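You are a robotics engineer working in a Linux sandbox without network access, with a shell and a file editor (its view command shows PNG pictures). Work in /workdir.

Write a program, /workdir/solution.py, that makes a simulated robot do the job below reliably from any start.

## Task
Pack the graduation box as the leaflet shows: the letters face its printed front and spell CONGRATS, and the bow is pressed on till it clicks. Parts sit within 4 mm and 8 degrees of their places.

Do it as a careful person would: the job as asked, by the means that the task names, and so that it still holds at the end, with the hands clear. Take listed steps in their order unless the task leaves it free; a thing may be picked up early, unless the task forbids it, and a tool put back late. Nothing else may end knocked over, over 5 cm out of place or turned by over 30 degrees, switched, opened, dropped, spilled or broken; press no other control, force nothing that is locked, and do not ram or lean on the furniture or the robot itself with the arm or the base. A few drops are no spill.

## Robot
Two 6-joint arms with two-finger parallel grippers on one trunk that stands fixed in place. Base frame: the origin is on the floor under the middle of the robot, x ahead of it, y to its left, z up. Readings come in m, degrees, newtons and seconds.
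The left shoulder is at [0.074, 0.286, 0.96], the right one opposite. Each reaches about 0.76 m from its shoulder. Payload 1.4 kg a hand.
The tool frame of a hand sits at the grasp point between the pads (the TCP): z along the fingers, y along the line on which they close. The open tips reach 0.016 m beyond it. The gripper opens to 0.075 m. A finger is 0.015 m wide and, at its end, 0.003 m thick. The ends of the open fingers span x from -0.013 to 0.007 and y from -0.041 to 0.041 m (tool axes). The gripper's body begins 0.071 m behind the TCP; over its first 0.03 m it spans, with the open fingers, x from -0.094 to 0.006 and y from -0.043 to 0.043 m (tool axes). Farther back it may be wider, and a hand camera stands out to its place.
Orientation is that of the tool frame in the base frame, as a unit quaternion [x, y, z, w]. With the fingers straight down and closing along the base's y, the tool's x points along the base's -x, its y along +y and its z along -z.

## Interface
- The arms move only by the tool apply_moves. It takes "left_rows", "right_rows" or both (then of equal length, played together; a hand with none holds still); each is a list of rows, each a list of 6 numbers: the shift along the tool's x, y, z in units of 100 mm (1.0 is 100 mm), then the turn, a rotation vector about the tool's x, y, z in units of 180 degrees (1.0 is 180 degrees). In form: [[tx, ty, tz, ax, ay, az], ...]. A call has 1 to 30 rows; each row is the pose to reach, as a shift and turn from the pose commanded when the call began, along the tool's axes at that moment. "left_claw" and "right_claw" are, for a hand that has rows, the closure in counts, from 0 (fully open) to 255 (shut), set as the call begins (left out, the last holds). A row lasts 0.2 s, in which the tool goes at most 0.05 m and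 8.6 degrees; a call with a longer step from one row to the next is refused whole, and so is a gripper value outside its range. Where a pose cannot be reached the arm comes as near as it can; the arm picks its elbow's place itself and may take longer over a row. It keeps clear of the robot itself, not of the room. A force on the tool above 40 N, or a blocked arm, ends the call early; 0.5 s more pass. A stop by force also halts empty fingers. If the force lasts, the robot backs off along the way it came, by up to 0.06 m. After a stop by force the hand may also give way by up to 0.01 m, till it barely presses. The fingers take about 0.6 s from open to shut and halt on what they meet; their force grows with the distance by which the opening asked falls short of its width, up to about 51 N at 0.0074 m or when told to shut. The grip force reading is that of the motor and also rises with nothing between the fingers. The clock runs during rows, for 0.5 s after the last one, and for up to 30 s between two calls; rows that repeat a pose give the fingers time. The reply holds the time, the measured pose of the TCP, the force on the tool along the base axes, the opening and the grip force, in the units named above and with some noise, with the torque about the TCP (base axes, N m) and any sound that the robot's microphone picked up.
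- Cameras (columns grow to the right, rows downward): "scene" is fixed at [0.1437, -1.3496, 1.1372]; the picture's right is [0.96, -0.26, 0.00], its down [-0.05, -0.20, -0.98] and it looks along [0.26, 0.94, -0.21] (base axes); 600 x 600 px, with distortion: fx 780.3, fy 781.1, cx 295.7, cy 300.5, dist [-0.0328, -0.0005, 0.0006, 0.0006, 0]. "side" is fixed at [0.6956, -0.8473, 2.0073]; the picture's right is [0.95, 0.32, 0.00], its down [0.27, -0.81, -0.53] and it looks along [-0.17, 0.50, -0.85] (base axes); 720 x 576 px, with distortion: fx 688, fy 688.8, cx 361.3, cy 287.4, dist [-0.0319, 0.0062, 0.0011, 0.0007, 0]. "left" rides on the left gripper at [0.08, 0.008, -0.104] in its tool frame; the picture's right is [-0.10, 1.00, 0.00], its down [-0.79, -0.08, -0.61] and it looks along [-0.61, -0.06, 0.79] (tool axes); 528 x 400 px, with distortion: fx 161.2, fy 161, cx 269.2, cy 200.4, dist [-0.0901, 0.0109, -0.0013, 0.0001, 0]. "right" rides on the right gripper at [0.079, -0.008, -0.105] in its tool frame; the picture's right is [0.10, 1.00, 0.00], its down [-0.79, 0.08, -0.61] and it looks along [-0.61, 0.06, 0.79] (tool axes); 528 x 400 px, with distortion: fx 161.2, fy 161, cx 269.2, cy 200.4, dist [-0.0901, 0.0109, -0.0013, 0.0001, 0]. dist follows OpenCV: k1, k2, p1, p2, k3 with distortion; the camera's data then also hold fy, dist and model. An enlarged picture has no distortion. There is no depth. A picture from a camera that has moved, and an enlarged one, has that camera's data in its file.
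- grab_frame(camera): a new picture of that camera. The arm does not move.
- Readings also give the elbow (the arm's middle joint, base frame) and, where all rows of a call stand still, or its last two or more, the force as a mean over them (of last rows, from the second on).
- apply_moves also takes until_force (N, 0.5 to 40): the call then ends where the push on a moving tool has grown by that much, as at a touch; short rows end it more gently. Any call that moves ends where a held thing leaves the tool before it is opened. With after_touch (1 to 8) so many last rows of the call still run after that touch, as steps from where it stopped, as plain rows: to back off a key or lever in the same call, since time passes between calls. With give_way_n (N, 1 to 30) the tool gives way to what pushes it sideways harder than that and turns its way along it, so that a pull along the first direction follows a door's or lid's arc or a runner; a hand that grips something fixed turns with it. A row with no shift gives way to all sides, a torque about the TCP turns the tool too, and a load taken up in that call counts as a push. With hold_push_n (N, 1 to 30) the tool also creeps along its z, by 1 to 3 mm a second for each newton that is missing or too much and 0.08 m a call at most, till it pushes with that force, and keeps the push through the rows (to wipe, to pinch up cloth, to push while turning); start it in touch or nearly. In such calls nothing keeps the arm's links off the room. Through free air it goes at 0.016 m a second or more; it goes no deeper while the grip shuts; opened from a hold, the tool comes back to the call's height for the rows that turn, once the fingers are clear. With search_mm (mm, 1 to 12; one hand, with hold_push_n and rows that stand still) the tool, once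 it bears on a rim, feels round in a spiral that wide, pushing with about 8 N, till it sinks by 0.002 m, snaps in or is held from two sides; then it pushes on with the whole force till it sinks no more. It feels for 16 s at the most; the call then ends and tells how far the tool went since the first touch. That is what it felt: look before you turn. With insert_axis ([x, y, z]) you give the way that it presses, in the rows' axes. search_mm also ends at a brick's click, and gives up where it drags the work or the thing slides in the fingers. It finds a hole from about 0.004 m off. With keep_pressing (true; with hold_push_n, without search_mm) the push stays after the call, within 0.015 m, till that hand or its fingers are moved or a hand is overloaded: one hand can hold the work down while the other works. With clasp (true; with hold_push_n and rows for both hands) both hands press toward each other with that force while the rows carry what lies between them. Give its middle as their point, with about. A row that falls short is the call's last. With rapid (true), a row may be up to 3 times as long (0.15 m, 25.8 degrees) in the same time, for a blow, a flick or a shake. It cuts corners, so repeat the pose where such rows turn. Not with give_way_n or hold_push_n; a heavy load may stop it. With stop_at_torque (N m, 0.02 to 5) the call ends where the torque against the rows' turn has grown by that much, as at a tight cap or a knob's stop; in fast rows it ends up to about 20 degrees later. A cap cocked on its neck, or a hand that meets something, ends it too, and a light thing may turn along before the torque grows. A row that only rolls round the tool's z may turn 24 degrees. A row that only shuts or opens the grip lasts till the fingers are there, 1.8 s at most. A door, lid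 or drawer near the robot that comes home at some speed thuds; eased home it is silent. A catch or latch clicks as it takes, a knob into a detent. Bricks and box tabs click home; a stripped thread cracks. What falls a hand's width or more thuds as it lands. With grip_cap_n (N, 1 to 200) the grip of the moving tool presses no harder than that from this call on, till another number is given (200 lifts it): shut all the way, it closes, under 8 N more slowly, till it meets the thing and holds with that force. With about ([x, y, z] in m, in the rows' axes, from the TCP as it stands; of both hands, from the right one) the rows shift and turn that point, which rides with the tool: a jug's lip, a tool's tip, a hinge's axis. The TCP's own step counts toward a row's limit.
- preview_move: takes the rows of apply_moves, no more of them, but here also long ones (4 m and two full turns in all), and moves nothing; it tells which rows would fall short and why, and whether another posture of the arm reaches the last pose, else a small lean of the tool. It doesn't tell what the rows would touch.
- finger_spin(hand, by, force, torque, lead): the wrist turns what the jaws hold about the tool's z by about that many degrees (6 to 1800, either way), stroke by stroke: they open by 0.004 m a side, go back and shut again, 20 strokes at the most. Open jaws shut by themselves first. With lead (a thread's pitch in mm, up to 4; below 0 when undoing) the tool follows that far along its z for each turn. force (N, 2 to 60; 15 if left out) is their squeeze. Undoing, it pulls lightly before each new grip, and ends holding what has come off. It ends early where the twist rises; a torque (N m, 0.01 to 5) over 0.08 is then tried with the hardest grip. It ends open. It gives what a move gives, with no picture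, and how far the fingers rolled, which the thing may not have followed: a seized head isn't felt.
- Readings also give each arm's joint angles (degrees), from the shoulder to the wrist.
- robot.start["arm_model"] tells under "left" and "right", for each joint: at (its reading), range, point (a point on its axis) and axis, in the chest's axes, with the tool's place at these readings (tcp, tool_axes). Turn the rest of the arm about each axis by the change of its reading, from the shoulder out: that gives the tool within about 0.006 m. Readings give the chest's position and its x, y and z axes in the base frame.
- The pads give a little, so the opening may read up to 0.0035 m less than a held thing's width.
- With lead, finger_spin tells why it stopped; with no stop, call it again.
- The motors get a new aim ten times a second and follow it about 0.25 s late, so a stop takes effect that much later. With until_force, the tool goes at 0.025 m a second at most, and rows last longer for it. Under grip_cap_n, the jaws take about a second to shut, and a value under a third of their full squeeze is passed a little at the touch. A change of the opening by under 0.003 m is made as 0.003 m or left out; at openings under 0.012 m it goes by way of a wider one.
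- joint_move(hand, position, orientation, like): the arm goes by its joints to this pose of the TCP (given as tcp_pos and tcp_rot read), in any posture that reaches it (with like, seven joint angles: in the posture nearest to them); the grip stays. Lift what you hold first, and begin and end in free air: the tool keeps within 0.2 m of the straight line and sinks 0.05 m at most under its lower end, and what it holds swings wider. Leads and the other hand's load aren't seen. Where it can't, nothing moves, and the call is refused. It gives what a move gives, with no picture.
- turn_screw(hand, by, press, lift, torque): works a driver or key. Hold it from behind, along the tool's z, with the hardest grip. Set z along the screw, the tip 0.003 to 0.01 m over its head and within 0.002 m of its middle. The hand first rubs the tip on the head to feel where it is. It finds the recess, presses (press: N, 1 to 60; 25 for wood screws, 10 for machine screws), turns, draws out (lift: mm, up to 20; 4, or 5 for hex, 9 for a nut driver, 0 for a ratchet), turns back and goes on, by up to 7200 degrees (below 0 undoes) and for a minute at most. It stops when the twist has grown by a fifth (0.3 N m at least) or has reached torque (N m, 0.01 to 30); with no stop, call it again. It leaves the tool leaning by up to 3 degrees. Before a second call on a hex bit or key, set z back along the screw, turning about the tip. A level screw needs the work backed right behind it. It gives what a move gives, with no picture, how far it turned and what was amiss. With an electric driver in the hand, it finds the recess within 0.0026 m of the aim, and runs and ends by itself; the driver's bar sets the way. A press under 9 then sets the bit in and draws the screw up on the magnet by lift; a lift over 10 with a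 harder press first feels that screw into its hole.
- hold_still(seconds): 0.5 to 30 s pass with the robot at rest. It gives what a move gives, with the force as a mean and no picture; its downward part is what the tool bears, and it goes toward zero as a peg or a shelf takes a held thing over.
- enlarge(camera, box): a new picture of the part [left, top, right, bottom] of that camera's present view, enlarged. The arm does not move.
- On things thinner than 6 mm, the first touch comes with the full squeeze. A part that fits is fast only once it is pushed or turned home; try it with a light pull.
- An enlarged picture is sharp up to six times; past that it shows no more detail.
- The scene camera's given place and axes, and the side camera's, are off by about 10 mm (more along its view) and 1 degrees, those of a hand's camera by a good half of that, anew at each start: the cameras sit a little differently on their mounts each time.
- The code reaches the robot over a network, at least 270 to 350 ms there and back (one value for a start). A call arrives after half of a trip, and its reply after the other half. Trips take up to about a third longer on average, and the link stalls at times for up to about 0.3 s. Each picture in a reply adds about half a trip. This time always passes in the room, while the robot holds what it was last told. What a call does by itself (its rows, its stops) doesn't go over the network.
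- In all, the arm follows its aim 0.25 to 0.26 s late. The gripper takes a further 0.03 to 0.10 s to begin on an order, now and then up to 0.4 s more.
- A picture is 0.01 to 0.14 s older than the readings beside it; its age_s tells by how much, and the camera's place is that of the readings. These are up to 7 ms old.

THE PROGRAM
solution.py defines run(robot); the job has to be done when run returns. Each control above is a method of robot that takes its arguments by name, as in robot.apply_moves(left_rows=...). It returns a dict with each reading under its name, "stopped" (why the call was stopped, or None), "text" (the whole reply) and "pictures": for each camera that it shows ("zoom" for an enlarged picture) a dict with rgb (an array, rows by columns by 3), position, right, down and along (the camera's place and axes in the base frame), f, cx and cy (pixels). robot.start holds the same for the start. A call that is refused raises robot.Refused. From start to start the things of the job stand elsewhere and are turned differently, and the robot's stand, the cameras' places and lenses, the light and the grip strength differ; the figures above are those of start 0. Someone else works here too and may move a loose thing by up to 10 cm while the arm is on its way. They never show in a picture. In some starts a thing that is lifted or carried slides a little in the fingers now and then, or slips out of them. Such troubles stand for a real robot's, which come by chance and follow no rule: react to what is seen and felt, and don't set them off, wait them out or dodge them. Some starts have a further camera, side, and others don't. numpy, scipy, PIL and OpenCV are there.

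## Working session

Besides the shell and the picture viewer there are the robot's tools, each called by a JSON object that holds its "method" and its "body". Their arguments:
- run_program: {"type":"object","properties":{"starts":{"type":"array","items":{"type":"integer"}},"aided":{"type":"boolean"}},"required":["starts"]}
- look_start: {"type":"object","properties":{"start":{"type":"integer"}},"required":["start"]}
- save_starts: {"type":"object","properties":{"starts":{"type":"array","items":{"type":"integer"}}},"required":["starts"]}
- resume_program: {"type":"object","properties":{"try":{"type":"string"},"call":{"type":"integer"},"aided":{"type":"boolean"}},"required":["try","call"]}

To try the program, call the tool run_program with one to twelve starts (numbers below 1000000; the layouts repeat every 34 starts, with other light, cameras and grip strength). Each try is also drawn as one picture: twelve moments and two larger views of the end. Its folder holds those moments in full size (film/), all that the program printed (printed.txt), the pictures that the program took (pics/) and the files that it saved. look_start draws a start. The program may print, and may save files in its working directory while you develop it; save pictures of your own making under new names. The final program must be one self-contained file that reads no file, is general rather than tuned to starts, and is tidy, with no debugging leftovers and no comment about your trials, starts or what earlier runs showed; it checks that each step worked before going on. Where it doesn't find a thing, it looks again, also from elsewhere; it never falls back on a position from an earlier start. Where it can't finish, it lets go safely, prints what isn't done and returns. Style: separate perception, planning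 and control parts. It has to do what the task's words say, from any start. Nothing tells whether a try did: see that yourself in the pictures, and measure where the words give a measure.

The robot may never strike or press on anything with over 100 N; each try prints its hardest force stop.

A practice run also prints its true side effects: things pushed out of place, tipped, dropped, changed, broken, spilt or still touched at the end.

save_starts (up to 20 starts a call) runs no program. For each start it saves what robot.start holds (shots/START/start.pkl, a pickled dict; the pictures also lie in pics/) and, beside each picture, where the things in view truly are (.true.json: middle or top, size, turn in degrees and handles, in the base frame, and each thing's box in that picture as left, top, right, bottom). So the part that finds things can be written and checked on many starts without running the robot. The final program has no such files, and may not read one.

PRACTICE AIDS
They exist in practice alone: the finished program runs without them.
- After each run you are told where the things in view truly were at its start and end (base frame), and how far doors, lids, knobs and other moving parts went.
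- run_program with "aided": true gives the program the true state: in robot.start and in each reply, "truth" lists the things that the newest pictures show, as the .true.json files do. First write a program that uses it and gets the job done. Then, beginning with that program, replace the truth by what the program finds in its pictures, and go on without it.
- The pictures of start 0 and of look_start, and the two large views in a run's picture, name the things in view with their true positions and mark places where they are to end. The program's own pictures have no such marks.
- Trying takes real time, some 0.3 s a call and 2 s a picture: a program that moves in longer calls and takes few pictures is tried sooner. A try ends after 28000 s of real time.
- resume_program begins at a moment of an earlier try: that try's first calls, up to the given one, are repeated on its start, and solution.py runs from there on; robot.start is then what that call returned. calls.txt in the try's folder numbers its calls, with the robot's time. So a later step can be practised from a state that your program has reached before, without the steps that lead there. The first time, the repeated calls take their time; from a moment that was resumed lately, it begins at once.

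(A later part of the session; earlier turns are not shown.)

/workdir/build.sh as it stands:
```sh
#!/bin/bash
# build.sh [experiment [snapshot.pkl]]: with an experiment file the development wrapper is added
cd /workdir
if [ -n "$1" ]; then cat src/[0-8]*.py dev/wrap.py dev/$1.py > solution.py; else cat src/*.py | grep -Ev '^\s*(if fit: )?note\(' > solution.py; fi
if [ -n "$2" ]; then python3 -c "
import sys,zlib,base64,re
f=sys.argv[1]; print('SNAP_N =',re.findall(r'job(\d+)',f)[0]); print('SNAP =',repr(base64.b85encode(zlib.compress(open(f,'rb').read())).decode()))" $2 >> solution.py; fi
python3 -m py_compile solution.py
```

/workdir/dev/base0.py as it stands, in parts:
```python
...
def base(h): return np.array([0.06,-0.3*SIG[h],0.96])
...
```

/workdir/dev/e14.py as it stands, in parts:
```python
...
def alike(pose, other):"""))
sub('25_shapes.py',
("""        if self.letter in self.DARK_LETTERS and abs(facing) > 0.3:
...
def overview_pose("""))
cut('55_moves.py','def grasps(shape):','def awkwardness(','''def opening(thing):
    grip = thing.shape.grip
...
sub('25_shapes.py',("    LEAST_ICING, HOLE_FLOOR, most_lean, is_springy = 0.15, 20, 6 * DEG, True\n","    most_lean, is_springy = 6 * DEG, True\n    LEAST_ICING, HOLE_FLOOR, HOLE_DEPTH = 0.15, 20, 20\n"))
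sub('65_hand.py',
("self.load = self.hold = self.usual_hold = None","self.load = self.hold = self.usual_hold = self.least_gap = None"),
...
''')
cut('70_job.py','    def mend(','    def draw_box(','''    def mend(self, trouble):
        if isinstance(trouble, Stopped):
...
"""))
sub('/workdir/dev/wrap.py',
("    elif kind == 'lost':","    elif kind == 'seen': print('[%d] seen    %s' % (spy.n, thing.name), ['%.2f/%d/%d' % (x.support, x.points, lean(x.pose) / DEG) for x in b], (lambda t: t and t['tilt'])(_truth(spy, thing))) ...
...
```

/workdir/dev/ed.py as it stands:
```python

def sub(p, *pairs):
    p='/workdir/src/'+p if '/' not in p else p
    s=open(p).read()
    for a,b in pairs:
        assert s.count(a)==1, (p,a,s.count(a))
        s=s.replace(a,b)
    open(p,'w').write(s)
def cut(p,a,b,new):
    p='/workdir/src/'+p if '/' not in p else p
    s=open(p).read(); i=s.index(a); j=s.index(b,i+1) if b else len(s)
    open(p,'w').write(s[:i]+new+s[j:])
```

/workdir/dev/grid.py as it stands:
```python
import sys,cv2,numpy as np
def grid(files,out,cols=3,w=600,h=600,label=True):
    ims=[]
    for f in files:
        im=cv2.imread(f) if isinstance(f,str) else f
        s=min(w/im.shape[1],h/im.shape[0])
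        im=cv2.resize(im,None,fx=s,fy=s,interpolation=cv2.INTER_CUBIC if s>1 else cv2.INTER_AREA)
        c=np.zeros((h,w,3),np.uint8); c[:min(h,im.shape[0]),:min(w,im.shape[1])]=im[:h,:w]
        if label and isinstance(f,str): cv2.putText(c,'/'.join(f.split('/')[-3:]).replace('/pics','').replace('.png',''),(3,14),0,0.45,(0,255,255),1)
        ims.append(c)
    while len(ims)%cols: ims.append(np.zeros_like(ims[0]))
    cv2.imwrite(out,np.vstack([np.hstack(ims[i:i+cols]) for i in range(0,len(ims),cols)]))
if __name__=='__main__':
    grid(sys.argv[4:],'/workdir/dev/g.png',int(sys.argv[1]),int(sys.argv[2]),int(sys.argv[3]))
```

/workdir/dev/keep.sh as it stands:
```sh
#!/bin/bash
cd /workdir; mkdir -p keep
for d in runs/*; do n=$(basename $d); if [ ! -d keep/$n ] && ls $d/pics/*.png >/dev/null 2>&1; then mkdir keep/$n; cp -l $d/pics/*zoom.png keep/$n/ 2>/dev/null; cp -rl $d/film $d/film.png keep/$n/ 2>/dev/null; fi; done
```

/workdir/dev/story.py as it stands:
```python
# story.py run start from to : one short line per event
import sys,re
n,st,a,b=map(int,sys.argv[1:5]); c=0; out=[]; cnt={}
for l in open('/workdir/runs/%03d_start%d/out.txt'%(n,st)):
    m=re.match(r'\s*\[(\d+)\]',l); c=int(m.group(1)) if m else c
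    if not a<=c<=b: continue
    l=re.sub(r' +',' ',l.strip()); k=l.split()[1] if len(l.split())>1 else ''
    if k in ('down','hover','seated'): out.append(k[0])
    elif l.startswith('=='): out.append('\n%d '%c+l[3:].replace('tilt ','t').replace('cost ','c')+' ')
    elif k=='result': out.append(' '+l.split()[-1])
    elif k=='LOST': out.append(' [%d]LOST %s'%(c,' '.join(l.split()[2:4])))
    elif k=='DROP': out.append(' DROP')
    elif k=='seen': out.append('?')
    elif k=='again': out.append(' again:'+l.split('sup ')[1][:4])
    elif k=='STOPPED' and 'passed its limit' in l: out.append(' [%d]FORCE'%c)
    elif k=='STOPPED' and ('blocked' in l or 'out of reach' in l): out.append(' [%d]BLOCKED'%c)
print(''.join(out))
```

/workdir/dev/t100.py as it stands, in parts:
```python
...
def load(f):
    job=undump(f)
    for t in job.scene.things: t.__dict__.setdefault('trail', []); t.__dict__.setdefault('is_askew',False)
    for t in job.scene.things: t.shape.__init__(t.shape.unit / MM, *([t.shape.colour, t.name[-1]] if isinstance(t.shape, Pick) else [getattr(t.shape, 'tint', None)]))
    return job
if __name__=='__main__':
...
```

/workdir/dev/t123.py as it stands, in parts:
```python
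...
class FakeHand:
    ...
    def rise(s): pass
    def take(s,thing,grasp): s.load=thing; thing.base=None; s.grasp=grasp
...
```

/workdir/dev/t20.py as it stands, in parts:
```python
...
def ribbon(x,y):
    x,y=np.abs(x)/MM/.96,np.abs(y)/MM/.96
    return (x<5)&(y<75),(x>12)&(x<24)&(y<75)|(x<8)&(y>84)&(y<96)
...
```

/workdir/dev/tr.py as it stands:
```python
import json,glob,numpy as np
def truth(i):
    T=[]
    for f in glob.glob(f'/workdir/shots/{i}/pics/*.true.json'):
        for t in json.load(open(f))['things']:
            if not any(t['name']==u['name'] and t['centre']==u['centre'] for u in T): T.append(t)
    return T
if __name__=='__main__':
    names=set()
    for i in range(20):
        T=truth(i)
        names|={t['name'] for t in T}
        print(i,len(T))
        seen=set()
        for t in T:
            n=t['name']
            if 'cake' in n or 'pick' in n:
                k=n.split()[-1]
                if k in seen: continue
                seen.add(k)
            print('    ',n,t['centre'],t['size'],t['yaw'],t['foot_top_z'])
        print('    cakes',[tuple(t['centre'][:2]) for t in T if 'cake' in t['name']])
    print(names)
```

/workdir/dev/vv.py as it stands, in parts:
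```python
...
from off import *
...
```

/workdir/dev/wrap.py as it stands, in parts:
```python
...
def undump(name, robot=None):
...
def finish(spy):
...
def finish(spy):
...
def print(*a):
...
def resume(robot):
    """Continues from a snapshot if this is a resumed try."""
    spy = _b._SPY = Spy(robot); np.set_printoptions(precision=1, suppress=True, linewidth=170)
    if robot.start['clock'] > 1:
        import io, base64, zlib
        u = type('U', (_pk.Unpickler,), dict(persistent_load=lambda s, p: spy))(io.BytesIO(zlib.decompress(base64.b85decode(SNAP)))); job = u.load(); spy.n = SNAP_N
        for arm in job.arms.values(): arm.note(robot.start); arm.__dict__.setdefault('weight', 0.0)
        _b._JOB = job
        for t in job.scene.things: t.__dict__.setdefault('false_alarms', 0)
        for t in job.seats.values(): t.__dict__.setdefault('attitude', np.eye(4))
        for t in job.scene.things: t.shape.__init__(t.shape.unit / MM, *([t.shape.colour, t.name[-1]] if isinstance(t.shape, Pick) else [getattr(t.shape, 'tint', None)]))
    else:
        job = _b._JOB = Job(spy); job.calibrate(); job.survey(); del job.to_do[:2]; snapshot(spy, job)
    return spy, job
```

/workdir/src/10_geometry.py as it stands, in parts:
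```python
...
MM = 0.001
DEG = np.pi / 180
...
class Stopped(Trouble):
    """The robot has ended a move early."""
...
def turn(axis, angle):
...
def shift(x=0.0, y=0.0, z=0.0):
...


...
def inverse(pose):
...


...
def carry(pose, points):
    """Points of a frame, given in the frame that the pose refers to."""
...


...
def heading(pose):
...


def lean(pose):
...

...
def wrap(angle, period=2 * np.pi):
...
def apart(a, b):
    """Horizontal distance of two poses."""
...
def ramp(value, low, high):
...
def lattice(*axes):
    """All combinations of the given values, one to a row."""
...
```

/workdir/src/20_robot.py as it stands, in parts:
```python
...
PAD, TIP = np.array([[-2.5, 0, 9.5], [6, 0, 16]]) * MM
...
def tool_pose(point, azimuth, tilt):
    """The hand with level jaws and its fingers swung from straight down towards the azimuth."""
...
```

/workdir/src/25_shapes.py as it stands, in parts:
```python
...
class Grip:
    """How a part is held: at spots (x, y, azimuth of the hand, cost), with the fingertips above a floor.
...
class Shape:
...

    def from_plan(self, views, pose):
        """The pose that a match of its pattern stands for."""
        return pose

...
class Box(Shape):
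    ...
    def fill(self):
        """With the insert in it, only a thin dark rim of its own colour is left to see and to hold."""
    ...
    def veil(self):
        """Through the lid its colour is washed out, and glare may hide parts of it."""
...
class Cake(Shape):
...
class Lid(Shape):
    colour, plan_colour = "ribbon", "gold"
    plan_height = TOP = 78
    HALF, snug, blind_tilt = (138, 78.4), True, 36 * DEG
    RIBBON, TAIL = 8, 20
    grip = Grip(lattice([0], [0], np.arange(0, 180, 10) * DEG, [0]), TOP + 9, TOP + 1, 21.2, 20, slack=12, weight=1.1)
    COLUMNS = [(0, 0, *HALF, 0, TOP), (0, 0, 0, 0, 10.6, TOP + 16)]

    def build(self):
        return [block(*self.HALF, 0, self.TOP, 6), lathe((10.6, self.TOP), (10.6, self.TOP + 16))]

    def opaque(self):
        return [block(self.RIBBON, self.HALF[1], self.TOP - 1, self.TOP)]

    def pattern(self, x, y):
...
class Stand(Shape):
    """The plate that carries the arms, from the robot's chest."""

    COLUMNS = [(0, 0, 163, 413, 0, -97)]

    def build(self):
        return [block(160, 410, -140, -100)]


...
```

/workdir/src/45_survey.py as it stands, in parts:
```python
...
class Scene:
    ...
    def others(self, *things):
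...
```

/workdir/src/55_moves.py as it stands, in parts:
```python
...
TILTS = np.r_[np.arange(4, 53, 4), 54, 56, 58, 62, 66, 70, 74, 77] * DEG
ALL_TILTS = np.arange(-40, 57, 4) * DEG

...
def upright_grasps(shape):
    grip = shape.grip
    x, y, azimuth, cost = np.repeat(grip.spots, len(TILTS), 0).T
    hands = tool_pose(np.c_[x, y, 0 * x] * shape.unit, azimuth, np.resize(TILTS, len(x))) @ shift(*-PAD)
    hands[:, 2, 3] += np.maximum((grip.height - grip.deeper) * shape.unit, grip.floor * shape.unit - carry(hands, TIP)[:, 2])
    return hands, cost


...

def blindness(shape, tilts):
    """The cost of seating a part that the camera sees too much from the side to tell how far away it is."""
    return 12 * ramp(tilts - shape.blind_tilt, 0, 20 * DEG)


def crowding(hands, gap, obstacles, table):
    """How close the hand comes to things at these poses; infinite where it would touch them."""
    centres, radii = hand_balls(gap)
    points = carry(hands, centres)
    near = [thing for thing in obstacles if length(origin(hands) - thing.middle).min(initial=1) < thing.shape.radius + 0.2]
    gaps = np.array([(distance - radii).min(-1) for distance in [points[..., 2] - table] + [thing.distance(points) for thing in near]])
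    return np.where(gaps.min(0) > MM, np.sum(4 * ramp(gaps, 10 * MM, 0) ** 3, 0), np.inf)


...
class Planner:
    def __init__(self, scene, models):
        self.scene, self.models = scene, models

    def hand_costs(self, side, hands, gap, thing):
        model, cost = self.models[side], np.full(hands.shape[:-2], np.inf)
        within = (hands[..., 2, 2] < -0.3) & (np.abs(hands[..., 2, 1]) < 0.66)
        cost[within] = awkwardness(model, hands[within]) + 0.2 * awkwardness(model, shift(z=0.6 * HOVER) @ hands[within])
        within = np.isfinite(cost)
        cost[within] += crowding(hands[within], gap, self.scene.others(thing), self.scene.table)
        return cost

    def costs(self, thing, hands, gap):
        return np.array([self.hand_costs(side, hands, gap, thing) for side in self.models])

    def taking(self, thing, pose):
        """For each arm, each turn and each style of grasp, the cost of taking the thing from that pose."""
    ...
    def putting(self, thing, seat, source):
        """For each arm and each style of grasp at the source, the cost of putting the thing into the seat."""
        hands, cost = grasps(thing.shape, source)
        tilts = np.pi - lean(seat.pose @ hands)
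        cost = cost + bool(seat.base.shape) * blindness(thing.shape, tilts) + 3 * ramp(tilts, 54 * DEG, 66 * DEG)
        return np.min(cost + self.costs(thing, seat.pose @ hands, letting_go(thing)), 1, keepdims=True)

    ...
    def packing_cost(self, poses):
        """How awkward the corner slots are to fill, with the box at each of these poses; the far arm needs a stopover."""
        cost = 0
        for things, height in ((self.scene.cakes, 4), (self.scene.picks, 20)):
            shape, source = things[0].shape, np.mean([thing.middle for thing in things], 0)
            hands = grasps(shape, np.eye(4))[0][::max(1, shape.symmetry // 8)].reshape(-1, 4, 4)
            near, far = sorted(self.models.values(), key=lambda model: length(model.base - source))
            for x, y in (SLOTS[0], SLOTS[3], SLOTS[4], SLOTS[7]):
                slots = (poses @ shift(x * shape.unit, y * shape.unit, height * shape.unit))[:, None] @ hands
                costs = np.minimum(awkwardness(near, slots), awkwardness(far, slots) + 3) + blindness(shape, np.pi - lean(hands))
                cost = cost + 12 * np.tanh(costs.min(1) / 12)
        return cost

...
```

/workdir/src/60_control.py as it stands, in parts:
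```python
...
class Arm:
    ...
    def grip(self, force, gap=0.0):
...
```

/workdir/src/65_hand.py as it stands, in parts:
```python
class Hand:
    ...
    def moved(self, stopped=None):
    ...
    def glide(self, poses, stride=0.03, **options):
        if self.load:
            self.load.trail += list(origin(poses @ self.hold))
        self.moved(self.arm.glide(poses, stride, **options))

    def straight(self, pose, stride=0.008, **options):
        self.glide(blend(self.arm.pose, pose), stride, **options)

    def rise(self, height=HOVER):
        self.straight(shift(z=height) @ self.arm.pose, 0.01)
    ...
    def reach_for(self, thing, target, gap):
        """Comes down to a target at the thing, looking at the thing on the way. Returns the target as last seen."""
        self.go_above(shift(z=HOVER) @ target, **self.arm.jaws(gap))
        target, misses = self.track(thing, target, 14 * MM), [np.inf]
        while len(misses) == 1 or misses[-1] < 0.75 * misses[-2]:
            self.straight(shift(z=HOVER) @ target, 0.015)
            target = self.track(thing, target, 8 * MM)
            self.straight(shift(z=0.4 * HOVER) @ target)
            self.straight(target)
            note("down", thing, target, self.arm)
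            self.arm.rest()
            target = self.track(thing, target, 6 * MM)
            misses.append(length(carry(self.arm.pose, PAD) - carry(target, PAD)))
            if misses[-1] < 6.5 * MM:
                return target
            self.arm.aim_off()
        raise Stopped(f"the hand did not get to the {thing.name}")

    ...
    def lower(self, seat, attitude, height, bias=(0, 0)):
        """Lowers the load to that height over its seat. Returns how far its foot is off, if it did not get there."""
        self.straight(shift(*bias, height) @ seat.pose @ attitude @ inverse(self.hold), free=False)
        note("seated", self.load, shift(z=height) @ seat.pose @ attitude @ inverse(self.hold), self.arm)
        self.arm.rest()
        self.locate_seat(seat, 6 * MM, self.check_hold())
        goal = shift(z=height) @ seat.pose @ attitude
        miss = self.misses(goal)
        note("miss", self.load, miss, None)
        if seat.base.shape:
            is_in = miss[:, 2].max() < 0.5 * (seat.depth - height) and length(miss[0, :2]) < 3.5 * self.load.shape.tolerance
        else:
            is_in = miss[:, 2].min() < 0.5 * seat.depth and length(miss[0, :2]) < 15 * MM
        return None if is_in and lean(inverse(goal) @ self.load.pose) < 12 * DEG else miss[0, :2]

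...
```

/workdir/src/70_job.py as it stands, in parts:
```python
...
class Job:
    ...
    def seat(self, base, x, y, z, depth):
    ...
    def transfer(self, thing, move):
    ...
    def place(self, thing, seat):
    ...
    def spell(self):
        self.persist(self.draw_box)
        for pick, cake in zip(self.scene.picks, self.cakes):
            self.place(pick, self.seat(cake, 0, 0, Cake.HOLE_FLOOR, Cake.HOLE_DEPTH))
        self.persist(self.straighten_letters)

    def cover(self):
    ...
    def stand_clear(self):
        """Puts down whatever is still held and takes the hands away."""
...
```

```bash
cd /workdir/dev && python3 - <<'E'
from ed import *
sub('25_shapes.py',('''    """The plate that carries the arms, from the robot's chest."""

    COLUMNS = [(0, 0, 163, 413, 0, -97)]
''','''    """The plate that carries the arms, and their shoulders, from the robot's chest."""

    COLUMNS = [(0, 0, 175, 413, 0, -97), (60, 300, 0, 0, 66, 90), (60, -300, 0, 0, 66, 90)]
'''))
sub('55_moves.py',
("""    x, y, azimuth, cost = np.repeat(grip.spots, len(TILTS), 0).T
    hands = tool_pose(np.c_[x, y, 0 * x] * shape.unit, azimuth, np.resize(TILTS, len(x))) @ shift(*-PAD)
""","""    x, y, azimuth, cost, tilt = np.array([[*spot, tilt] for spot in grip.spots for tilt in np.r_[BACK_TILTS, TILTS]]).T
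    hands = tool_pose(np.c_[x, y, 0 * x] * shape.unit, azimuth, tilt) @ shift(*-PAD)
"""),
("""carry(hands, TIP)[:, 2])
    return hands, cost
""","""carry(hands, TIP)[:, 2])
    return hands, cost + 2 * (tilt < 0)
"""),
("""ALL_TILTS = np""","""BACK_TILTS = np.array([-20, -12, -4]) * DEG
ALL_TILTS = np"""),
("""        self.scene, self.models = scene, models
""","""        self.scene, self.models, self.dead_ends = scene, models, []
"""),
("""self.scene.others(thing), self.scene.table)
        return cost

    def costs""","""self.scene.others(thing), self.scene.table)
        for pose in self.dead_ends:
            turned = 3 - np.sum(hands[..., :3, :3] * pose[:3, :3], (-1, -2))
            cost += 4 * np.exp(-(apart(hands, pose) / 0.03) ** 2 - turned / (12 * DEG) ** 2)
        return cost

    def costs"""))
sub('65_hand.py',
("""        self.moved(self.arm.glide(poses, stride, **options))
""","""        try:
            self.moved(self.arm.glide(poses, stride, **options))
        except Stopped:
            self.planner.dead_ends.append(poses[-1])
            raise
"""),
("""        raise Stopped(f"the hand did not""","""        self.planner.dead_ends.append(target)
        raise Stopped(f"the hand did not"""))
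sub('/workdir/dev/t100.py',("    return job","    job.planner.dead_ends=[]\n    return job"),("0[3-6]*","0[3-9]*"),("<100:","<120:"))
sub('/workdir/dev/wrap.py',("        _b._JOB = job\n","        _b._JOB = job; job.planner.__dict__.setdefault('dead_ends', [])\n"))
E
python3 t123.py 18 12 13 4; ./o.sh 68 53 949 1140 118 | cut -d' ' -f1-14 | grep -v "locate lid" | head -90
```

```text
4 ins'36/3 c' l'36/2 r' l'40/4 l r'40/3 l40/4 c40/4 C C O N G R A T S lid36/3 bow' 10s
12 ins' c l' r' l' l r l c32/2 C O N G R A T S lid bow' 12s
13 ins' c l r' l' l r l'40/3 c32/2 C O N G R A T S lid bow' 11s
18 ins' c' l' r l l'32/3 r' l>tbl25/15 l' c'52/9 C O N G R A T TROUBLE the pick S is out of reach 22s
[949] locate chocolate sup 0.90 n 156 d 0.6 -0.9 -0.0 | 0.1 -0.1
[949] locate pick S sup 0.92 n 62 d 0.3 -0.4 0.0 | -0.4
[949] stand pick S 0.0 -1.0 yaw 0.0 
== lid left tilt 44 cost 9.7 
[956] down lid err 0.4 -0.2 1.7 | 0.1 -0.0 -0.1 gap 44.6 grip
[959] gripped lid err 2.1 -1.0 -0.4 | 0.3 0.1 0.7 gap 20.7 grip
[964] hold lid sup 0.82 n 104 d -0.4 0.2 0.5 | -0.4 0.2
[965] locate box sup 0.95 n 106 d 2.2 -1.9 0.5 | -0.1 -0.1
[965] miss lid max 7.2 z 135.9 137.2
[966] hover lid err -1.4 0.6 -0.4 | -0.1 0.4 0.1 gap 20.7 grip
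[968] hold lid sup 0.90 n 99 d -0.7 -0.4 0.2 | -0.2 -0.1
[969] locate box sup 0.93 n 137 d -1.5 0.9 -0.6 | -0.0 -0.1
[969] miss lid max 3.6 z -1.2 0.9
[971] hover lid err 0.3 -0.9 0.4 | 0.1 -0.2 -0.2 gap 20.5 grip
[973] hold lid sup 0.83 n 100 d -0.5 0.0 0.3 | -0.2 0.0
[974] locate box sup 0.93 n 136 d -0.2 0.6 0.0 | -0.0 -0.1
[974] miss lid max 2.7 z 0.2 0.7
[976] hover lid err -0.7 0.6 -0.1 | 0.1 0.1 0.3 gap 20.5 grip
[978] hold lid sup 0.89 n 101 d -1.2 -0.4 0.2 | -0.3 -0.2
[979] locate box sup 0.93 n 138 d 0.1 -0.5 -0.0 | -0.0 -0.0
[979] miss lid max 3.9 z -0.8 0.4
[981] hover lid err 0.2 -0.8 0.0 | 0.0 -0.1 -0.2 gap 20.5 grip
[983] hold lid sup 0.83 n 102 d -0.5 0.2 0.2 | -0.1 0.1
[984] locate box sup 0.93 n 137 d -0.0 0.1 0.1 | -0.0 -0.1
[984] miss lid max 2.8 z -1.0 0.5
[985] seated lid err 14.3 -0.3 19.7 | -0.2 -4.0 0.1 gap 20.5 grip
[987] hold lid sup 0.85 n 92 d -2.1 -0.6 -1.3 | 1.3 5.6
[987] miss lid max 28.5 z 14.3 22.4
[992] hold lid sup 0.74 n 114 d -8.9 5.5 -0.2 | 2.9 5.9
[993] locate box sup 0.95 n 84 d 1.5 -0.2 0.7 | -0.0 -0.1
[993] miss lid max 15.5 z 90.8 99.6
[994] hover lid err -1.2 1.1 -0.6 | 0.1 0.4 0.0 gap 20.3 grip
[996] hold lid sup 0.85 n 98 d -0.1 -0.4 0.1 | -0.6 -0.2
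[997] locate box sup 0.93 n 123 d -1.3 0.2 -0.7 | -0.1 -0.1
[997] miss lid max 2.3 z -0.8 0.8
[999] hover lid err -0.5 -1.0 -1.0 | -0.2 0.3 -0.2 gap 20.3 grip
[1001] hold lid sup 0.85 n 100 d 1.0 -0.2 -0.1 | -0.4 -0.0
[1002] locate box sup 0.92 n 124 d 0.1 0.3 -0.1 | -0.1 -0.1
[1002] miss lid max 2.8 z -1.9 0.4
[1004] hover lid err -0.3 0.4 0.2 | 0.1 -0.2 0.3 gap 20.3 grip
[1006] hold lid sup 0.81 n 105 d 1.0 -0.1 0.0 | -0.5 -0.1
[1007] locate box sup 0.93 n 126 d 0.1 0.0 0.1 | -0.0 -0.1
[1007] miss lid max 1.2 z -0.6 1.2
[1008] seated lid err 12.6 -3.3 20.2 | -0.5 -4.2 -0.7 gap 20.5 grip
[1010] hold lid sup 0.76 n 100 d 2.7 -12.8 -2.2 | -0.2 2.6
[1010] miss lid max 51.8 z 12.3 24.0
[1015] hold lid sup 0.70 n 104 d 1.0 0.9 -0.3 | 1.1 -0.9
[1016] locate box sup 0.98 n 87 d 1.1 -0.8 1.1 | -0.0 -0.1
[1016] miss lid max 6.2 z 87.4 95.3
[1017] hover lid err -1.6 -0.3 -0.7 | 0.1 0.4 0.2 gap 20.3 grip
[1019] hold lid sup 0.79 n 98 d 1.4 1.3 0.1 | -1.4 -1.1
[1020] locate box sup 0.64 n 101 d -1.0 0.8 -0.8 | -0.0 -0.1
[1020] miss lid max 4.6 z -7.1 5.4
[1022] hover lid err 0.6 1.2 0.6 | -0.1 -0.0 -0.1 gap 20.3 grip
[1024] hold lid sup 0.74 n 102 d 0.4 1.1 0.2 | -1.7 -0.8
[1025] locate box sup 0.77 n 105 d -1.4 0.1 -0.9 | -0.1 -0.0
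[1025] miss lid max 1.0 z -0.7 1.8
[1026] seated lid err 12.0 1.9 16.8 | -0.1 -3.3 0.2 gap 20.9 grip
[1028] hold lid sup 0.71 n 98 d -2.8 -0.9 0.2 | -4.1 1.3
[1028] miss lid max 24.9 z 6.9 28.5
[1033] hold lid sup 0.65 n 108 d -1.1 0.3 -1.0 | -0.6 -1.7
[1034] locate box sup 0.83 n 95 d 6.7 -6.8 0.2 | -0.0 -0.1
[1034] miss lid max 10.1 z 81.7 107.2
[1035] hover lid err -0.9 -0.4 -0.8 | -0.1 0.3 -0.1 gap 20.3 grip
[1037] hold lid sup 0.73 n 102 d 1.6 0.9 -0.9 | -1.2 -1.5
[1038] locate box sup 0.58 n 104 d 5.4 -5.9 -1.0 | -0.0 -0.1
[1038] miss lid max 6.1 z -2.0 0.4
[1040] hover lid err -0.4 1.2 0.5 | 0.2 0.2 0.2 gap 20.3 grip
[1042] hold lid sup 0.83 n 101 d 1.0 1.0 -0.8 | -1.4 -2.0
[1043] locate box sup 0.56 n 103 d 5.1 -6.4 -0.9 | -0.1 -0.1
[1043] miss lid max 2.1 z -0.3 1.1
[1044] seated lid err 9.8 1.1 16.2 | -0.5 -3.1 0.6 gap 20.5 grip
[1046] hold lid sup 0.81 n 98 d -0.2 0.0 -0.1 | -2.7 -0.8
[1046] miss lid max 16.4 z 8.4 26.3
[1051] hold lid sup 0.72 n 114 d -1.7 -0.5 -0.7 | 0.8 -2.5
[1051] miss lid max 9.3 z 139.1 147.7
[1052] hover lid err -0.8 -0.6 -1.1 | 0.3 0.2 -0.1 gap 20.5 grip
[1054] hold lid sup 0.73 n 112 d -1.8 -0.6 -0.7 | 0.6 -2.8
[1054] miss lid max 1.4 z -1.5 -0.7
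[1055] seated lid err 3.3 -0.1 5.5 | -0.0 -1.1 -0.1 gap 20.5 grip
[1057] hold lid sup 0.79 n 106 d 4.2 2.2 -1.0 | 0.9 -4.6
[1057] miss lid max 14.3 z -1.9 13.3
[1061] LOST lid
[1066] again lid sup 0.94 n 105 d -3.5 0.1 2.5 | -0.0 0.2
== lid left tilt 40 cost 6.6 
[1073] down lid err 0.8 -0.4 1.1 | -0.2 -0.2 -0.0 gap 45.0 grip
[1076] gripped lid err 3.1 -0.4 1.7 | -0.1 -0.1 0.5 gap 20.5 grip
[1081] hold lid sup 0.79 n 107 d -0.8 0.1 0.5 | -0.1 0.3
[1082] locate box sup 0.80 n 133 d 6.3 -6.8 -0.5 | -0.0 -0.1
[1082] miss lid max 4.7 z 93.0 95.8
```

```bash
cd /workdir/dev && cat > t129.py <<'E'
from off import *
name=sys.argv[1]
for d in sorted(glob.glob('/workdir/runs/0[3-9]*')):
    n=int(d[14:17]); st=int(d.split('start')[1])
    if n<int(sys.argv[2]) or not os.path.exists(d+'/log.pkl'): continue
    try: N=undump(d+'/log.pkl').get('notes') or []
    except Exception: continue
    box=None; out=[]; last=None; pend=None
    def f(m):
        m=m@box[:3,:3]; fp=(Lid if name=='lid' else Insert)(1).footprint; s=np.sign(np.cos(heading(held)-heading(box)))
        yaw=np.sum(np.cross(s*fp,m)[:,2])/np.sum(fp**2); return '%.0f,%.0f,%.1f'%(m[0,0]/MM*flip,m[0,1]/MM*flip,yaw/DEG)
    for x in N:
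        if x['name']=='box' and 'fit' in x: box=x['fit'].pose; flip=np.sign(-np.sin(heading(box)))
        if x['name']!=name or box is None: continue
        if x['kind']=='hold': held=x['fit'].pose
        if x['kind']=='seated': pend=x
        if x['kind']=='miss':
            if pend and apart(held,box)<0.06: out.append('t%.0f %s>%s'%(180-sum(pend['joints'][1:4])/DEG,f(last),f(x['miss']) if x['miss'][:,2].max()<0.009 else 'X'))
            pend=None; last=x['miss']
    if out: print(n,st,' | '.join(out))
E
python3 t129.py lid 30; python3 vv.py 68 3 53:1006 53:1007 53:1010
```

```text
35 46 t26 3,-3,1.0>X | t10 0,-1,-0.2>X
44 6 t29 1,-2,-0.6>-1,-1,-0.2
48 10 t31 -1,1,-0.3>-1,-1,-0.2
48 3 t30 2,1,0.5>2,0,0.3
62 12 t27 -1,1,-0.0>X | t28 1,1,-0.4>1,-0,-0.3
62 16 t21 -0,-0,0.1>-1,-0,-0.3
64 15 t28 -1,1,-0.1>-0,-1,-0.6
64 2 t24 -0,0,0.2>-1,-1,-0.1
65 14 t36 -1,0,0.3>X | t36 -0,1,0.4>1,0,-0.2
66 9 t26 -1,-0,0.4>0,-0,0.2
68 53 t51 -0,1,-0.6>X | t57 -0,1,0.2>X | t56 -1,0,0.2>X | t55 -2,0,-0.1>X | t47 1,0,0.4>X | t56 0,-1,0.7>X | t56 1,-1,0.1>X
```

View /workdir/dev/g.png

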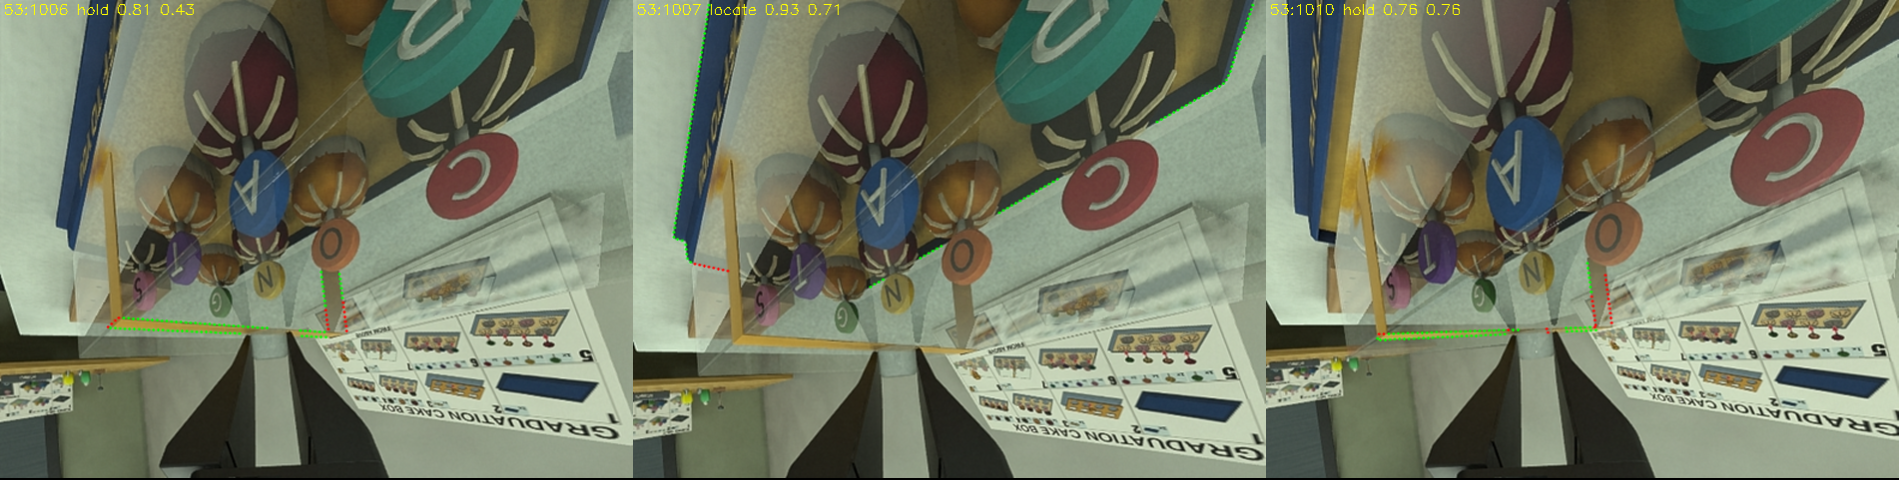

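```bash
cd /workdir/dev && python3 t129.py insert 48 | sed -E 's/ -?[0-9]+,-?[0-9]+,-?[0-9.]+>/ /g; s/-?[0-9]+,-?[0-9]+,-?[0-9.]+/ok/g' | cut -d' ' -f3- | tr '\n' ';'; python3 - <<'E'
from ed import *
sub('25_shapes.py',("(0, 0, 175, 413, 0, -97)","(0, 0, 165, 413, 0, -97)"),
("""    def from_plan(self, views, pose):
        \"\"\"The pose that a match""","""    def entry(self, pose, depth, arm_base):
        \"\"\"The poses that it passes on its way down into a seat.\"\"\"
        return []

    def from_plan(self, views, pose):
        \"\"\"The pose that a match"""),
("(138, 78.4), True, 36 * DEG","(138, 78.4), True, 18 * DEG"),
("""    grip = Grip(lattice([0], [0], np.arange(0, 180, 10) * DEG, [0]), TOP + 9, TOP + 1, 21.2, 20, slack=12, weight=1.1)
""","""    # It is clear, so the hand does best where its camera looks along the ribbon.
    grip = Grip([(0, 0, angle, 5 * np.cos(angle) ** 4) for angle in np.arange(0, 180, 10) * DEG],
                TOP + 9, TOP + 1, 21.2, 20, slack=12, weight=1.1)
"""),
("""    def from_plan(self, views, pose):
        \"\"\"Seen lengthways""","""    def entry(self, pose, depth, arm_base):
        \"\"\"The near corner goes down first, outside the box, and is then drawn against it.\"\"\"
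        sides = np.sign(carry(inverse(pose), arm_base)[:2])
        slopes = 6 * sides / self.HALF
        tipped = turn(Y, slopes[0]) @ turn(X, -slopes[1])
        return [pose @ shift(*out * MM * sides, depth + up * MM) @ tipped for out, up in ((5, 12), (5, 2), (-4, 2), (-4, -4))]

    def from_plan(self, views, pose):
        \"\"\"Seen lengthways"""))
sub('55_moves.py',("    return 12 * ramp(tilts - shape.blind_tilt, 0, 20 * DEG)","    return 0.6 * np.maximum(tilts - shape.blind_tilt, 0) / DEG"))
sub('65_hand.py',
("""        self.straight(shift(*bias, height) @ seat.pose @ attitude @ inverse(self.hold), free=False)
""","""        end = shift(*bias, height) @ seat.pose @ attitude
        for pose in self.load.shape.entry(end, seat.depth, self.arm.model.base) * bool(seat.base.shape) + [end]:
            self.straight(pose @ inverse(self.hold), free=False)
"""))
sub('70_job.py',
("""        for pick, cake in zip(self.scene.picks, self.cakes):
            self.place(pick, self.seat(cake, 0, 0, Cake.HOLE_FLOOR, Cake.HOLE_DEPTH))
""","""        seats = {pick: self.seat(cake, 0, 0, Cake.HOLE_FLOOR, Cake.HOLE_DEPTH) for pick, cake in zip(self.scene.picks, self.cakes)}
        for row in (self.scene.picks[:4], self.scene.picks[4:]):
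            # The hardest first, while other cakes are still free to hand it over in.
            for pick in sorted(row, key=lambda pick: -self.planner.transfer(pick, seats[pick]).cost):
                self.place(pick, seats[pick])
"""))
E
echo; (python3 t123.py 0 1 2 3 4 5 6 7 8 9 > a.txt &  python3 t123.py 10 11 12 13 14 15 16 17 18 19 > b.txt; wait); cat a.txt b.txt | sed -E 's/^([0-9]+) [^A-Z]*(TOW[^A-Z]*)?/\1 /; s/([A-Z] ){8}/.. /'
```

```text
t29 ok;t25 ok;t12 ok;t27 ok;t13 ok;t27 ok;t36 ok;t31 ok;t15 ok;t11 ok;t32 ok;t42 ok;t15 ok;t27 ok;t31 ok;t28 ok;t3 ok;t15 ok;t38 ok;t26 ok;t28 ok;t23 ok;t26 ok;
0 .. lid bow 21s
1 .. lid58/15>tbl18/27 lid bow' 16s
2 .. lid54/9>tbl19/17 lid bow' 20s
3 .. lid54/13>tbl20/20 lid bow' 18s
4 .. lid32/13 bow' 12s
5 C C' O O' N G R R' A A' T S lid54/8>tbl18/13 lid bow'36/2 14s
6 .. lid40/7>tbl11/19 lid bow' 19s
7 .. lid28/12 bow' 14s
8 .. lid TROUBLE the bow is out of reach 13s
9 C C' O O' N' G R R' A T S lid54/8>tbl19/16 lid bow 18s
10 .. lid44/6>tbl14/20 lid bow' 16s
11 .. lid bow 24s
12 .. lid bow' 13s
13 .. lid bow' 12s
14 .. lid70/18>tbl24/19 lid bow' 20s
15 .. lid bow' 17s
16 .. lid bow' 12s
17 .. lid44/7>tbl19/16 lid bow 18s
18 .. lid28/12 bow' 19s
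19 C C' O O' N G R R' A T S lid52/6>tbl18/17 lid bow 13s
```

```bash
cd /workdir/dev && python3 - <<'E'
from ed import *
cut('55_moves.py','def blindness','def crowding','')
sub('55_moves.py',
("""        tilts = np.pi - lean(seat.pose @ hands)
        cost = cost + bool(seat.base.shape) * blindness(thing.shape, tilts) + 3 * ramp(tilts, 54 * DEG, 66 * DEG)
""","""        cost = cost + bool(seat.base.shape) * thing.shape.blindness(hands) + 3 * ramp(np.pi - lean(seat.pose @ hands), 54 * DEG, 66 * DEG)
"""),
("blindness(shape, np.pi - lean(hands))","shape.blindness(hands)"))
sub('25_shapes.py',
("""    # It is clear, so the hand does best where its camera looks along the ribbon.
    grip = Grip([(0, 0, angle, 5 * np.cos(angle) ** 4) for angle in np.arange(0, 180, 10) * DEG],
                TOP + 9, TOP + 1, 21.2, 20, slack=12, weight=1.1)
""","""    grip = Grip(lattice([0], [0], np.arange(0, 180, 10) * DEG, [0]), TOP + 9, TOP + 1, 21.2, 20, slack=12, weight=1.1)
"""),
("""    def entry(self, pose, depth, arm_base):
        \"\"\"The poses""","""    def blindness(self, hands):
        \"\"\"The cost of seating it with these grasps: seen too much from the side, it is hard to tell how far away it is.\"\"\"
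        return 0.6 * np.maximum(np.pi - lean(hands) - self.blind_tilt, 0) / DEG

    def entry(self, pose, depth, arm_base):
        \"\"\"The poses"""),
("""    def entry(self, pose, depth, arm_base):
        \"\"\"The near""","""    def blindness(self, hands):
        \"\"\"The ribbon shows best from its ends.\"\"\"
        return super().blindness(hands) + 10 * hands[..., 1, 1] ** 4

    def entry(self, pose, depth, arm_base):
        \"\"\"The near"""))
E
python3 t123.py 1 3 4 14 | sed -E 's/^([0-9]+) [^A-Z]*(TOW[^A-Z]*)?/\1 /; s/([A-Z] ){8}/.. /'; ls ../runs/068_start53/job8* ; cat > x14.py <<'E'
# lid seating with deliberate offsets
def run(robot):
    import traceback
    try:
        spy, job = resume(robot); sc = job.scene; sc.box.shape.fill(); job.seats[sc.picks[-1]] = job.seat(job.cakes[-1], 0, 0, 20, 20); sc.box.shape.veil(); lid = sc.lid
        entry = Lid.entry
        for dx, dy, yaw in [(0, 0, 0), (0, 0, 0), (5, 0, 0), (-5, 0, 0), (0, 5, 0), (0, -5, 0), (0, 0, 2), (0, 0, -2)]:
            Lid.entry = lambda s, p, d, b: entry(s, shift(dx * MM, dy * MM) @ p @ turn(Z, yaw * DEG), d, b)
            print('== OFFSET', dx, dy, yaw)
            job.cover()
            hand = job.hands[job.active]; mv = job.planner.transfer(lid, job.seats[lid]); job.destination = job.seats[lid]
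            if yaw < 0: break
            hand = job.hand(mv.side); hand.take(lid, mv.grasp); hand.rise()
        job.stand_clear(); _b.print('DONE')
    except Trouble as e: _b.print('TROUBLE', e)
    except Exception as e: print(traceback.format_exc()); _b.print('CRASH', repr(e)[:100])
    finally: finish(_b._SPY)
E
```

```text
1 .. lid52/8>tbl18/27 lid bow' 15s
3 .. lid48/8>tbl17/23 lid bow' 17s
4 .. lid32/13 bow' 11s
14 .. lid62/14>tbl24/19 lid bow' 17s
../runs/068_start53/job843.pkl
../runs/068_start53/job875.pkl
../runs/068_start53/job88.pkl
```

```bash
cd /workdir && ./build.sh x14 runs/068_start53/job875.pkl
```

```text
(no output)
```

{"method": "resume_program", "body": {"try": "runs/068_start53", "call": 875, "aided": true}}

```text
start 53: the program ran to its end; ended at 1944 s after 306 calls; force stops 0; side effects: none; picture: runs/070_start53/film.png
truly, at the start (base frame, m): graduation gift box middle [0.607, 0.054, 0.746], turned -88.0 degrees; card insert middle [0.655, -0.239, 0.751], turned -86.0 degrees; chocolate bite cake middle [0.496, 0.406, 0.754], turned -90.0 degrees; lemon bite cake middle [0.421, 0.144, 0.754], turned 78.0 degrees; red velvet bite cake middle [0.42, 0.258, 0.754], turned 133.0 degrees; lemon bite cake middle [0.447, 0.562, 0.754], turned -12.0 degrees; lemon bite cake middle [0.432, 0.337, 0.754], turned -15.0 degrees; red velvet bite cake middle [0.442, 0.469, 0.754], turned -13.0 degrees; lemon bite cake middle [0.522, 0.248, 0.754], turned -14.0 degrees; chocolate bite cake middle [0.597, 0.249, 0.754], turned 3.0 degrees; red letter pick middle [0.479, -0.254, 0.766], turned -84.0 degrees; orange letter pick middle [0.537, -0.299, 0.766], turned -84.0 degrees; yellow letter pick middle [0.468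, -0.154, 0.766], turned -84.0 degrees; green letter pick middle [0.526, -0.199, 0.766], turned -84.0 degrees; teal letter pick middle [0.484, -0.305, 0.766], turned -84.0 degrees; blue letter pick middle [0.521, -0.148, 0.766], turned -84.0 degrees
truly, at the end (base frame, m): graduation gift box middle [0.497, 0.056, 0.746], turned -88.0 degrees; card insert middle [0.497, 0.057, 0.755], turned -88.0 degrees; chocolate bite cake middle [0.526, 0.148, 0.758], turned -155.0 degrees; lemon bite cake middle [0.534, -0.033, 0.758], turned 69.0 degrees; red velvet bite cake middle [0.463, 0.087, 0.758], turned 118.0 degrees; lemon bite cake middle [0.466, 0.025, 0.758], turned -66.0 degrees; lemon bite cake middle [0.528, 0.088, 0.758], turned -20.0 degrees; red velvet bite cake middle [0.532, 0.029, 0.758], turned -57.0 degrees; lemon bite cake middle [0.459, 0.146, 0.758], turned -50.0 degrees; chocolate bite cake middle [0.466, -0.035, 0.758], turned -24.0 degrees; red letter pick middle [0.525, 0.148, 0.784], turned -87.0 degrees; orange letter pick middle [0.527, 0.087, 0.784], turned -87.0 degrees; yellow letter pick middle [0.533, 0.029, 0.784], turned -88.0 degrees; green letter pick middle [0.533, -0.033, 0.784], turned -87.0 degrees; teal letter pick middle [0.457, 0.146, 0.784], turned -87.0 degrees; blue letter pick middle [0.465, 0.087, 0.784], turned -88.0 degrees
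DONE
```

```bash
cd /workdir/dev; python3 story.py 70 53 0 9999; python3 t129.py lid 70; grep -E "seated|stand " ../runs/070_start53/out.txt | sed -E 's/ +/ /g' | cut -c1-100; python3 chk.py 70
```

```text
0 OFFSET 0 0 0 
0 lid left t48 c6.5 lean 0 hand 48 -> table lean 0 dhs False
903 lid left t16 c0.8 dhhs Trued
949 OFFSET 0 0 0 hsd
980 OFFSET 5 0 0 hsd
1011 OFFSET -5 0 0 hsd
1042 OFFSET 0 5 0 hshhsd
1095 OFFSET 0 -5 0 hsd
1126 OFFSET 0 0 2 hsd
1157 OFFSET 0 0 -2 hs
70 53 t20 -0,1,0.4>1,1,0.0 | t20 -0,-1,0.1>0,-4,-0.3 | t20 0,-1,-0.1>1,-2,-0.2 | t19 0,-1,0.4>0,-3,-0.5 | t20 0,-1,0.2>X | t25 -0,-1,0.3>-0,1,-0.8 | t19 1,-1,0.0>0,-3,-0.5 | t20 -0,-1,0.1>1,-2,-0.6 | t19 0,-1,0.2>-0,-2,-0.3
[897] seated lid err 0.5 0.3 3.4 | -0.1 -0.2 -0.0 gap 20.9 grip 16.6 F 0.3 0.2 1.1 J3 122
[933] seated lid err 0.5 -0.6 2.1 | -0.1 -0.5 0.2 gap 20.5 grip 16.1 F -3.6 1.5 -1.0 J3 71
[964] seated lid err -1.9 -1.6 2.8 | -0.0 -0.0 0.1 gap 20.7 grip 16.6 F -4.7 1.6 0.2 J3 71
[995] seated lid err -0.9 -0.6 4.3 | -0.2 -0.4 0.1 gap 20.7 grip 17.0 F -3.6 1.2 0.3 J3 71
[1026] seated lid err -2.1 -2.2 2.4 | -0.1 0.1 0.1 gap 20.7 grip 16.5 F -2.7 0.6 -1.3 J3 71
[1057] seated lid err -0.3 -0.0 5.4 | -0.3 -0.3 0.1 gap 20.7 grip 17.0 F -4.4 2.5 0.2 J3 70
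[1079] seated lid err 2.1 0.8 2.4 | -0.0 -0.8 0.1 gap 20.5 grip 16.3 F -2.6 2.5 -0.5 J3 80
[1110] seated lid err -2.0 -1.9 2.7 | -0.3 0.2 0.3 gap 20.7 grip 16.5 F -5.1 1.5 0.4 J3 70
[1141] seated lid err -1.4 -1.6 2.9 | -0.3 0.2 1.0 gap 20.5 grip 16.2 F -3.7 1.5 -0.5 J3 70
[1172] seated lid err -1.1 -0.4 3.0 | -0.1 0.1 -0.3 gap 20.7 grip 17.3 F -3.6 2.0 -1.0 J3 70
start53 calls 306 moves 9 fails ['903'] False s 0.982 ins 1.2/0 cake 2.2/0 pick 3.8/1
```

```bash
cd /workdir && ./build.sh x7
```

```text
(no output)
```

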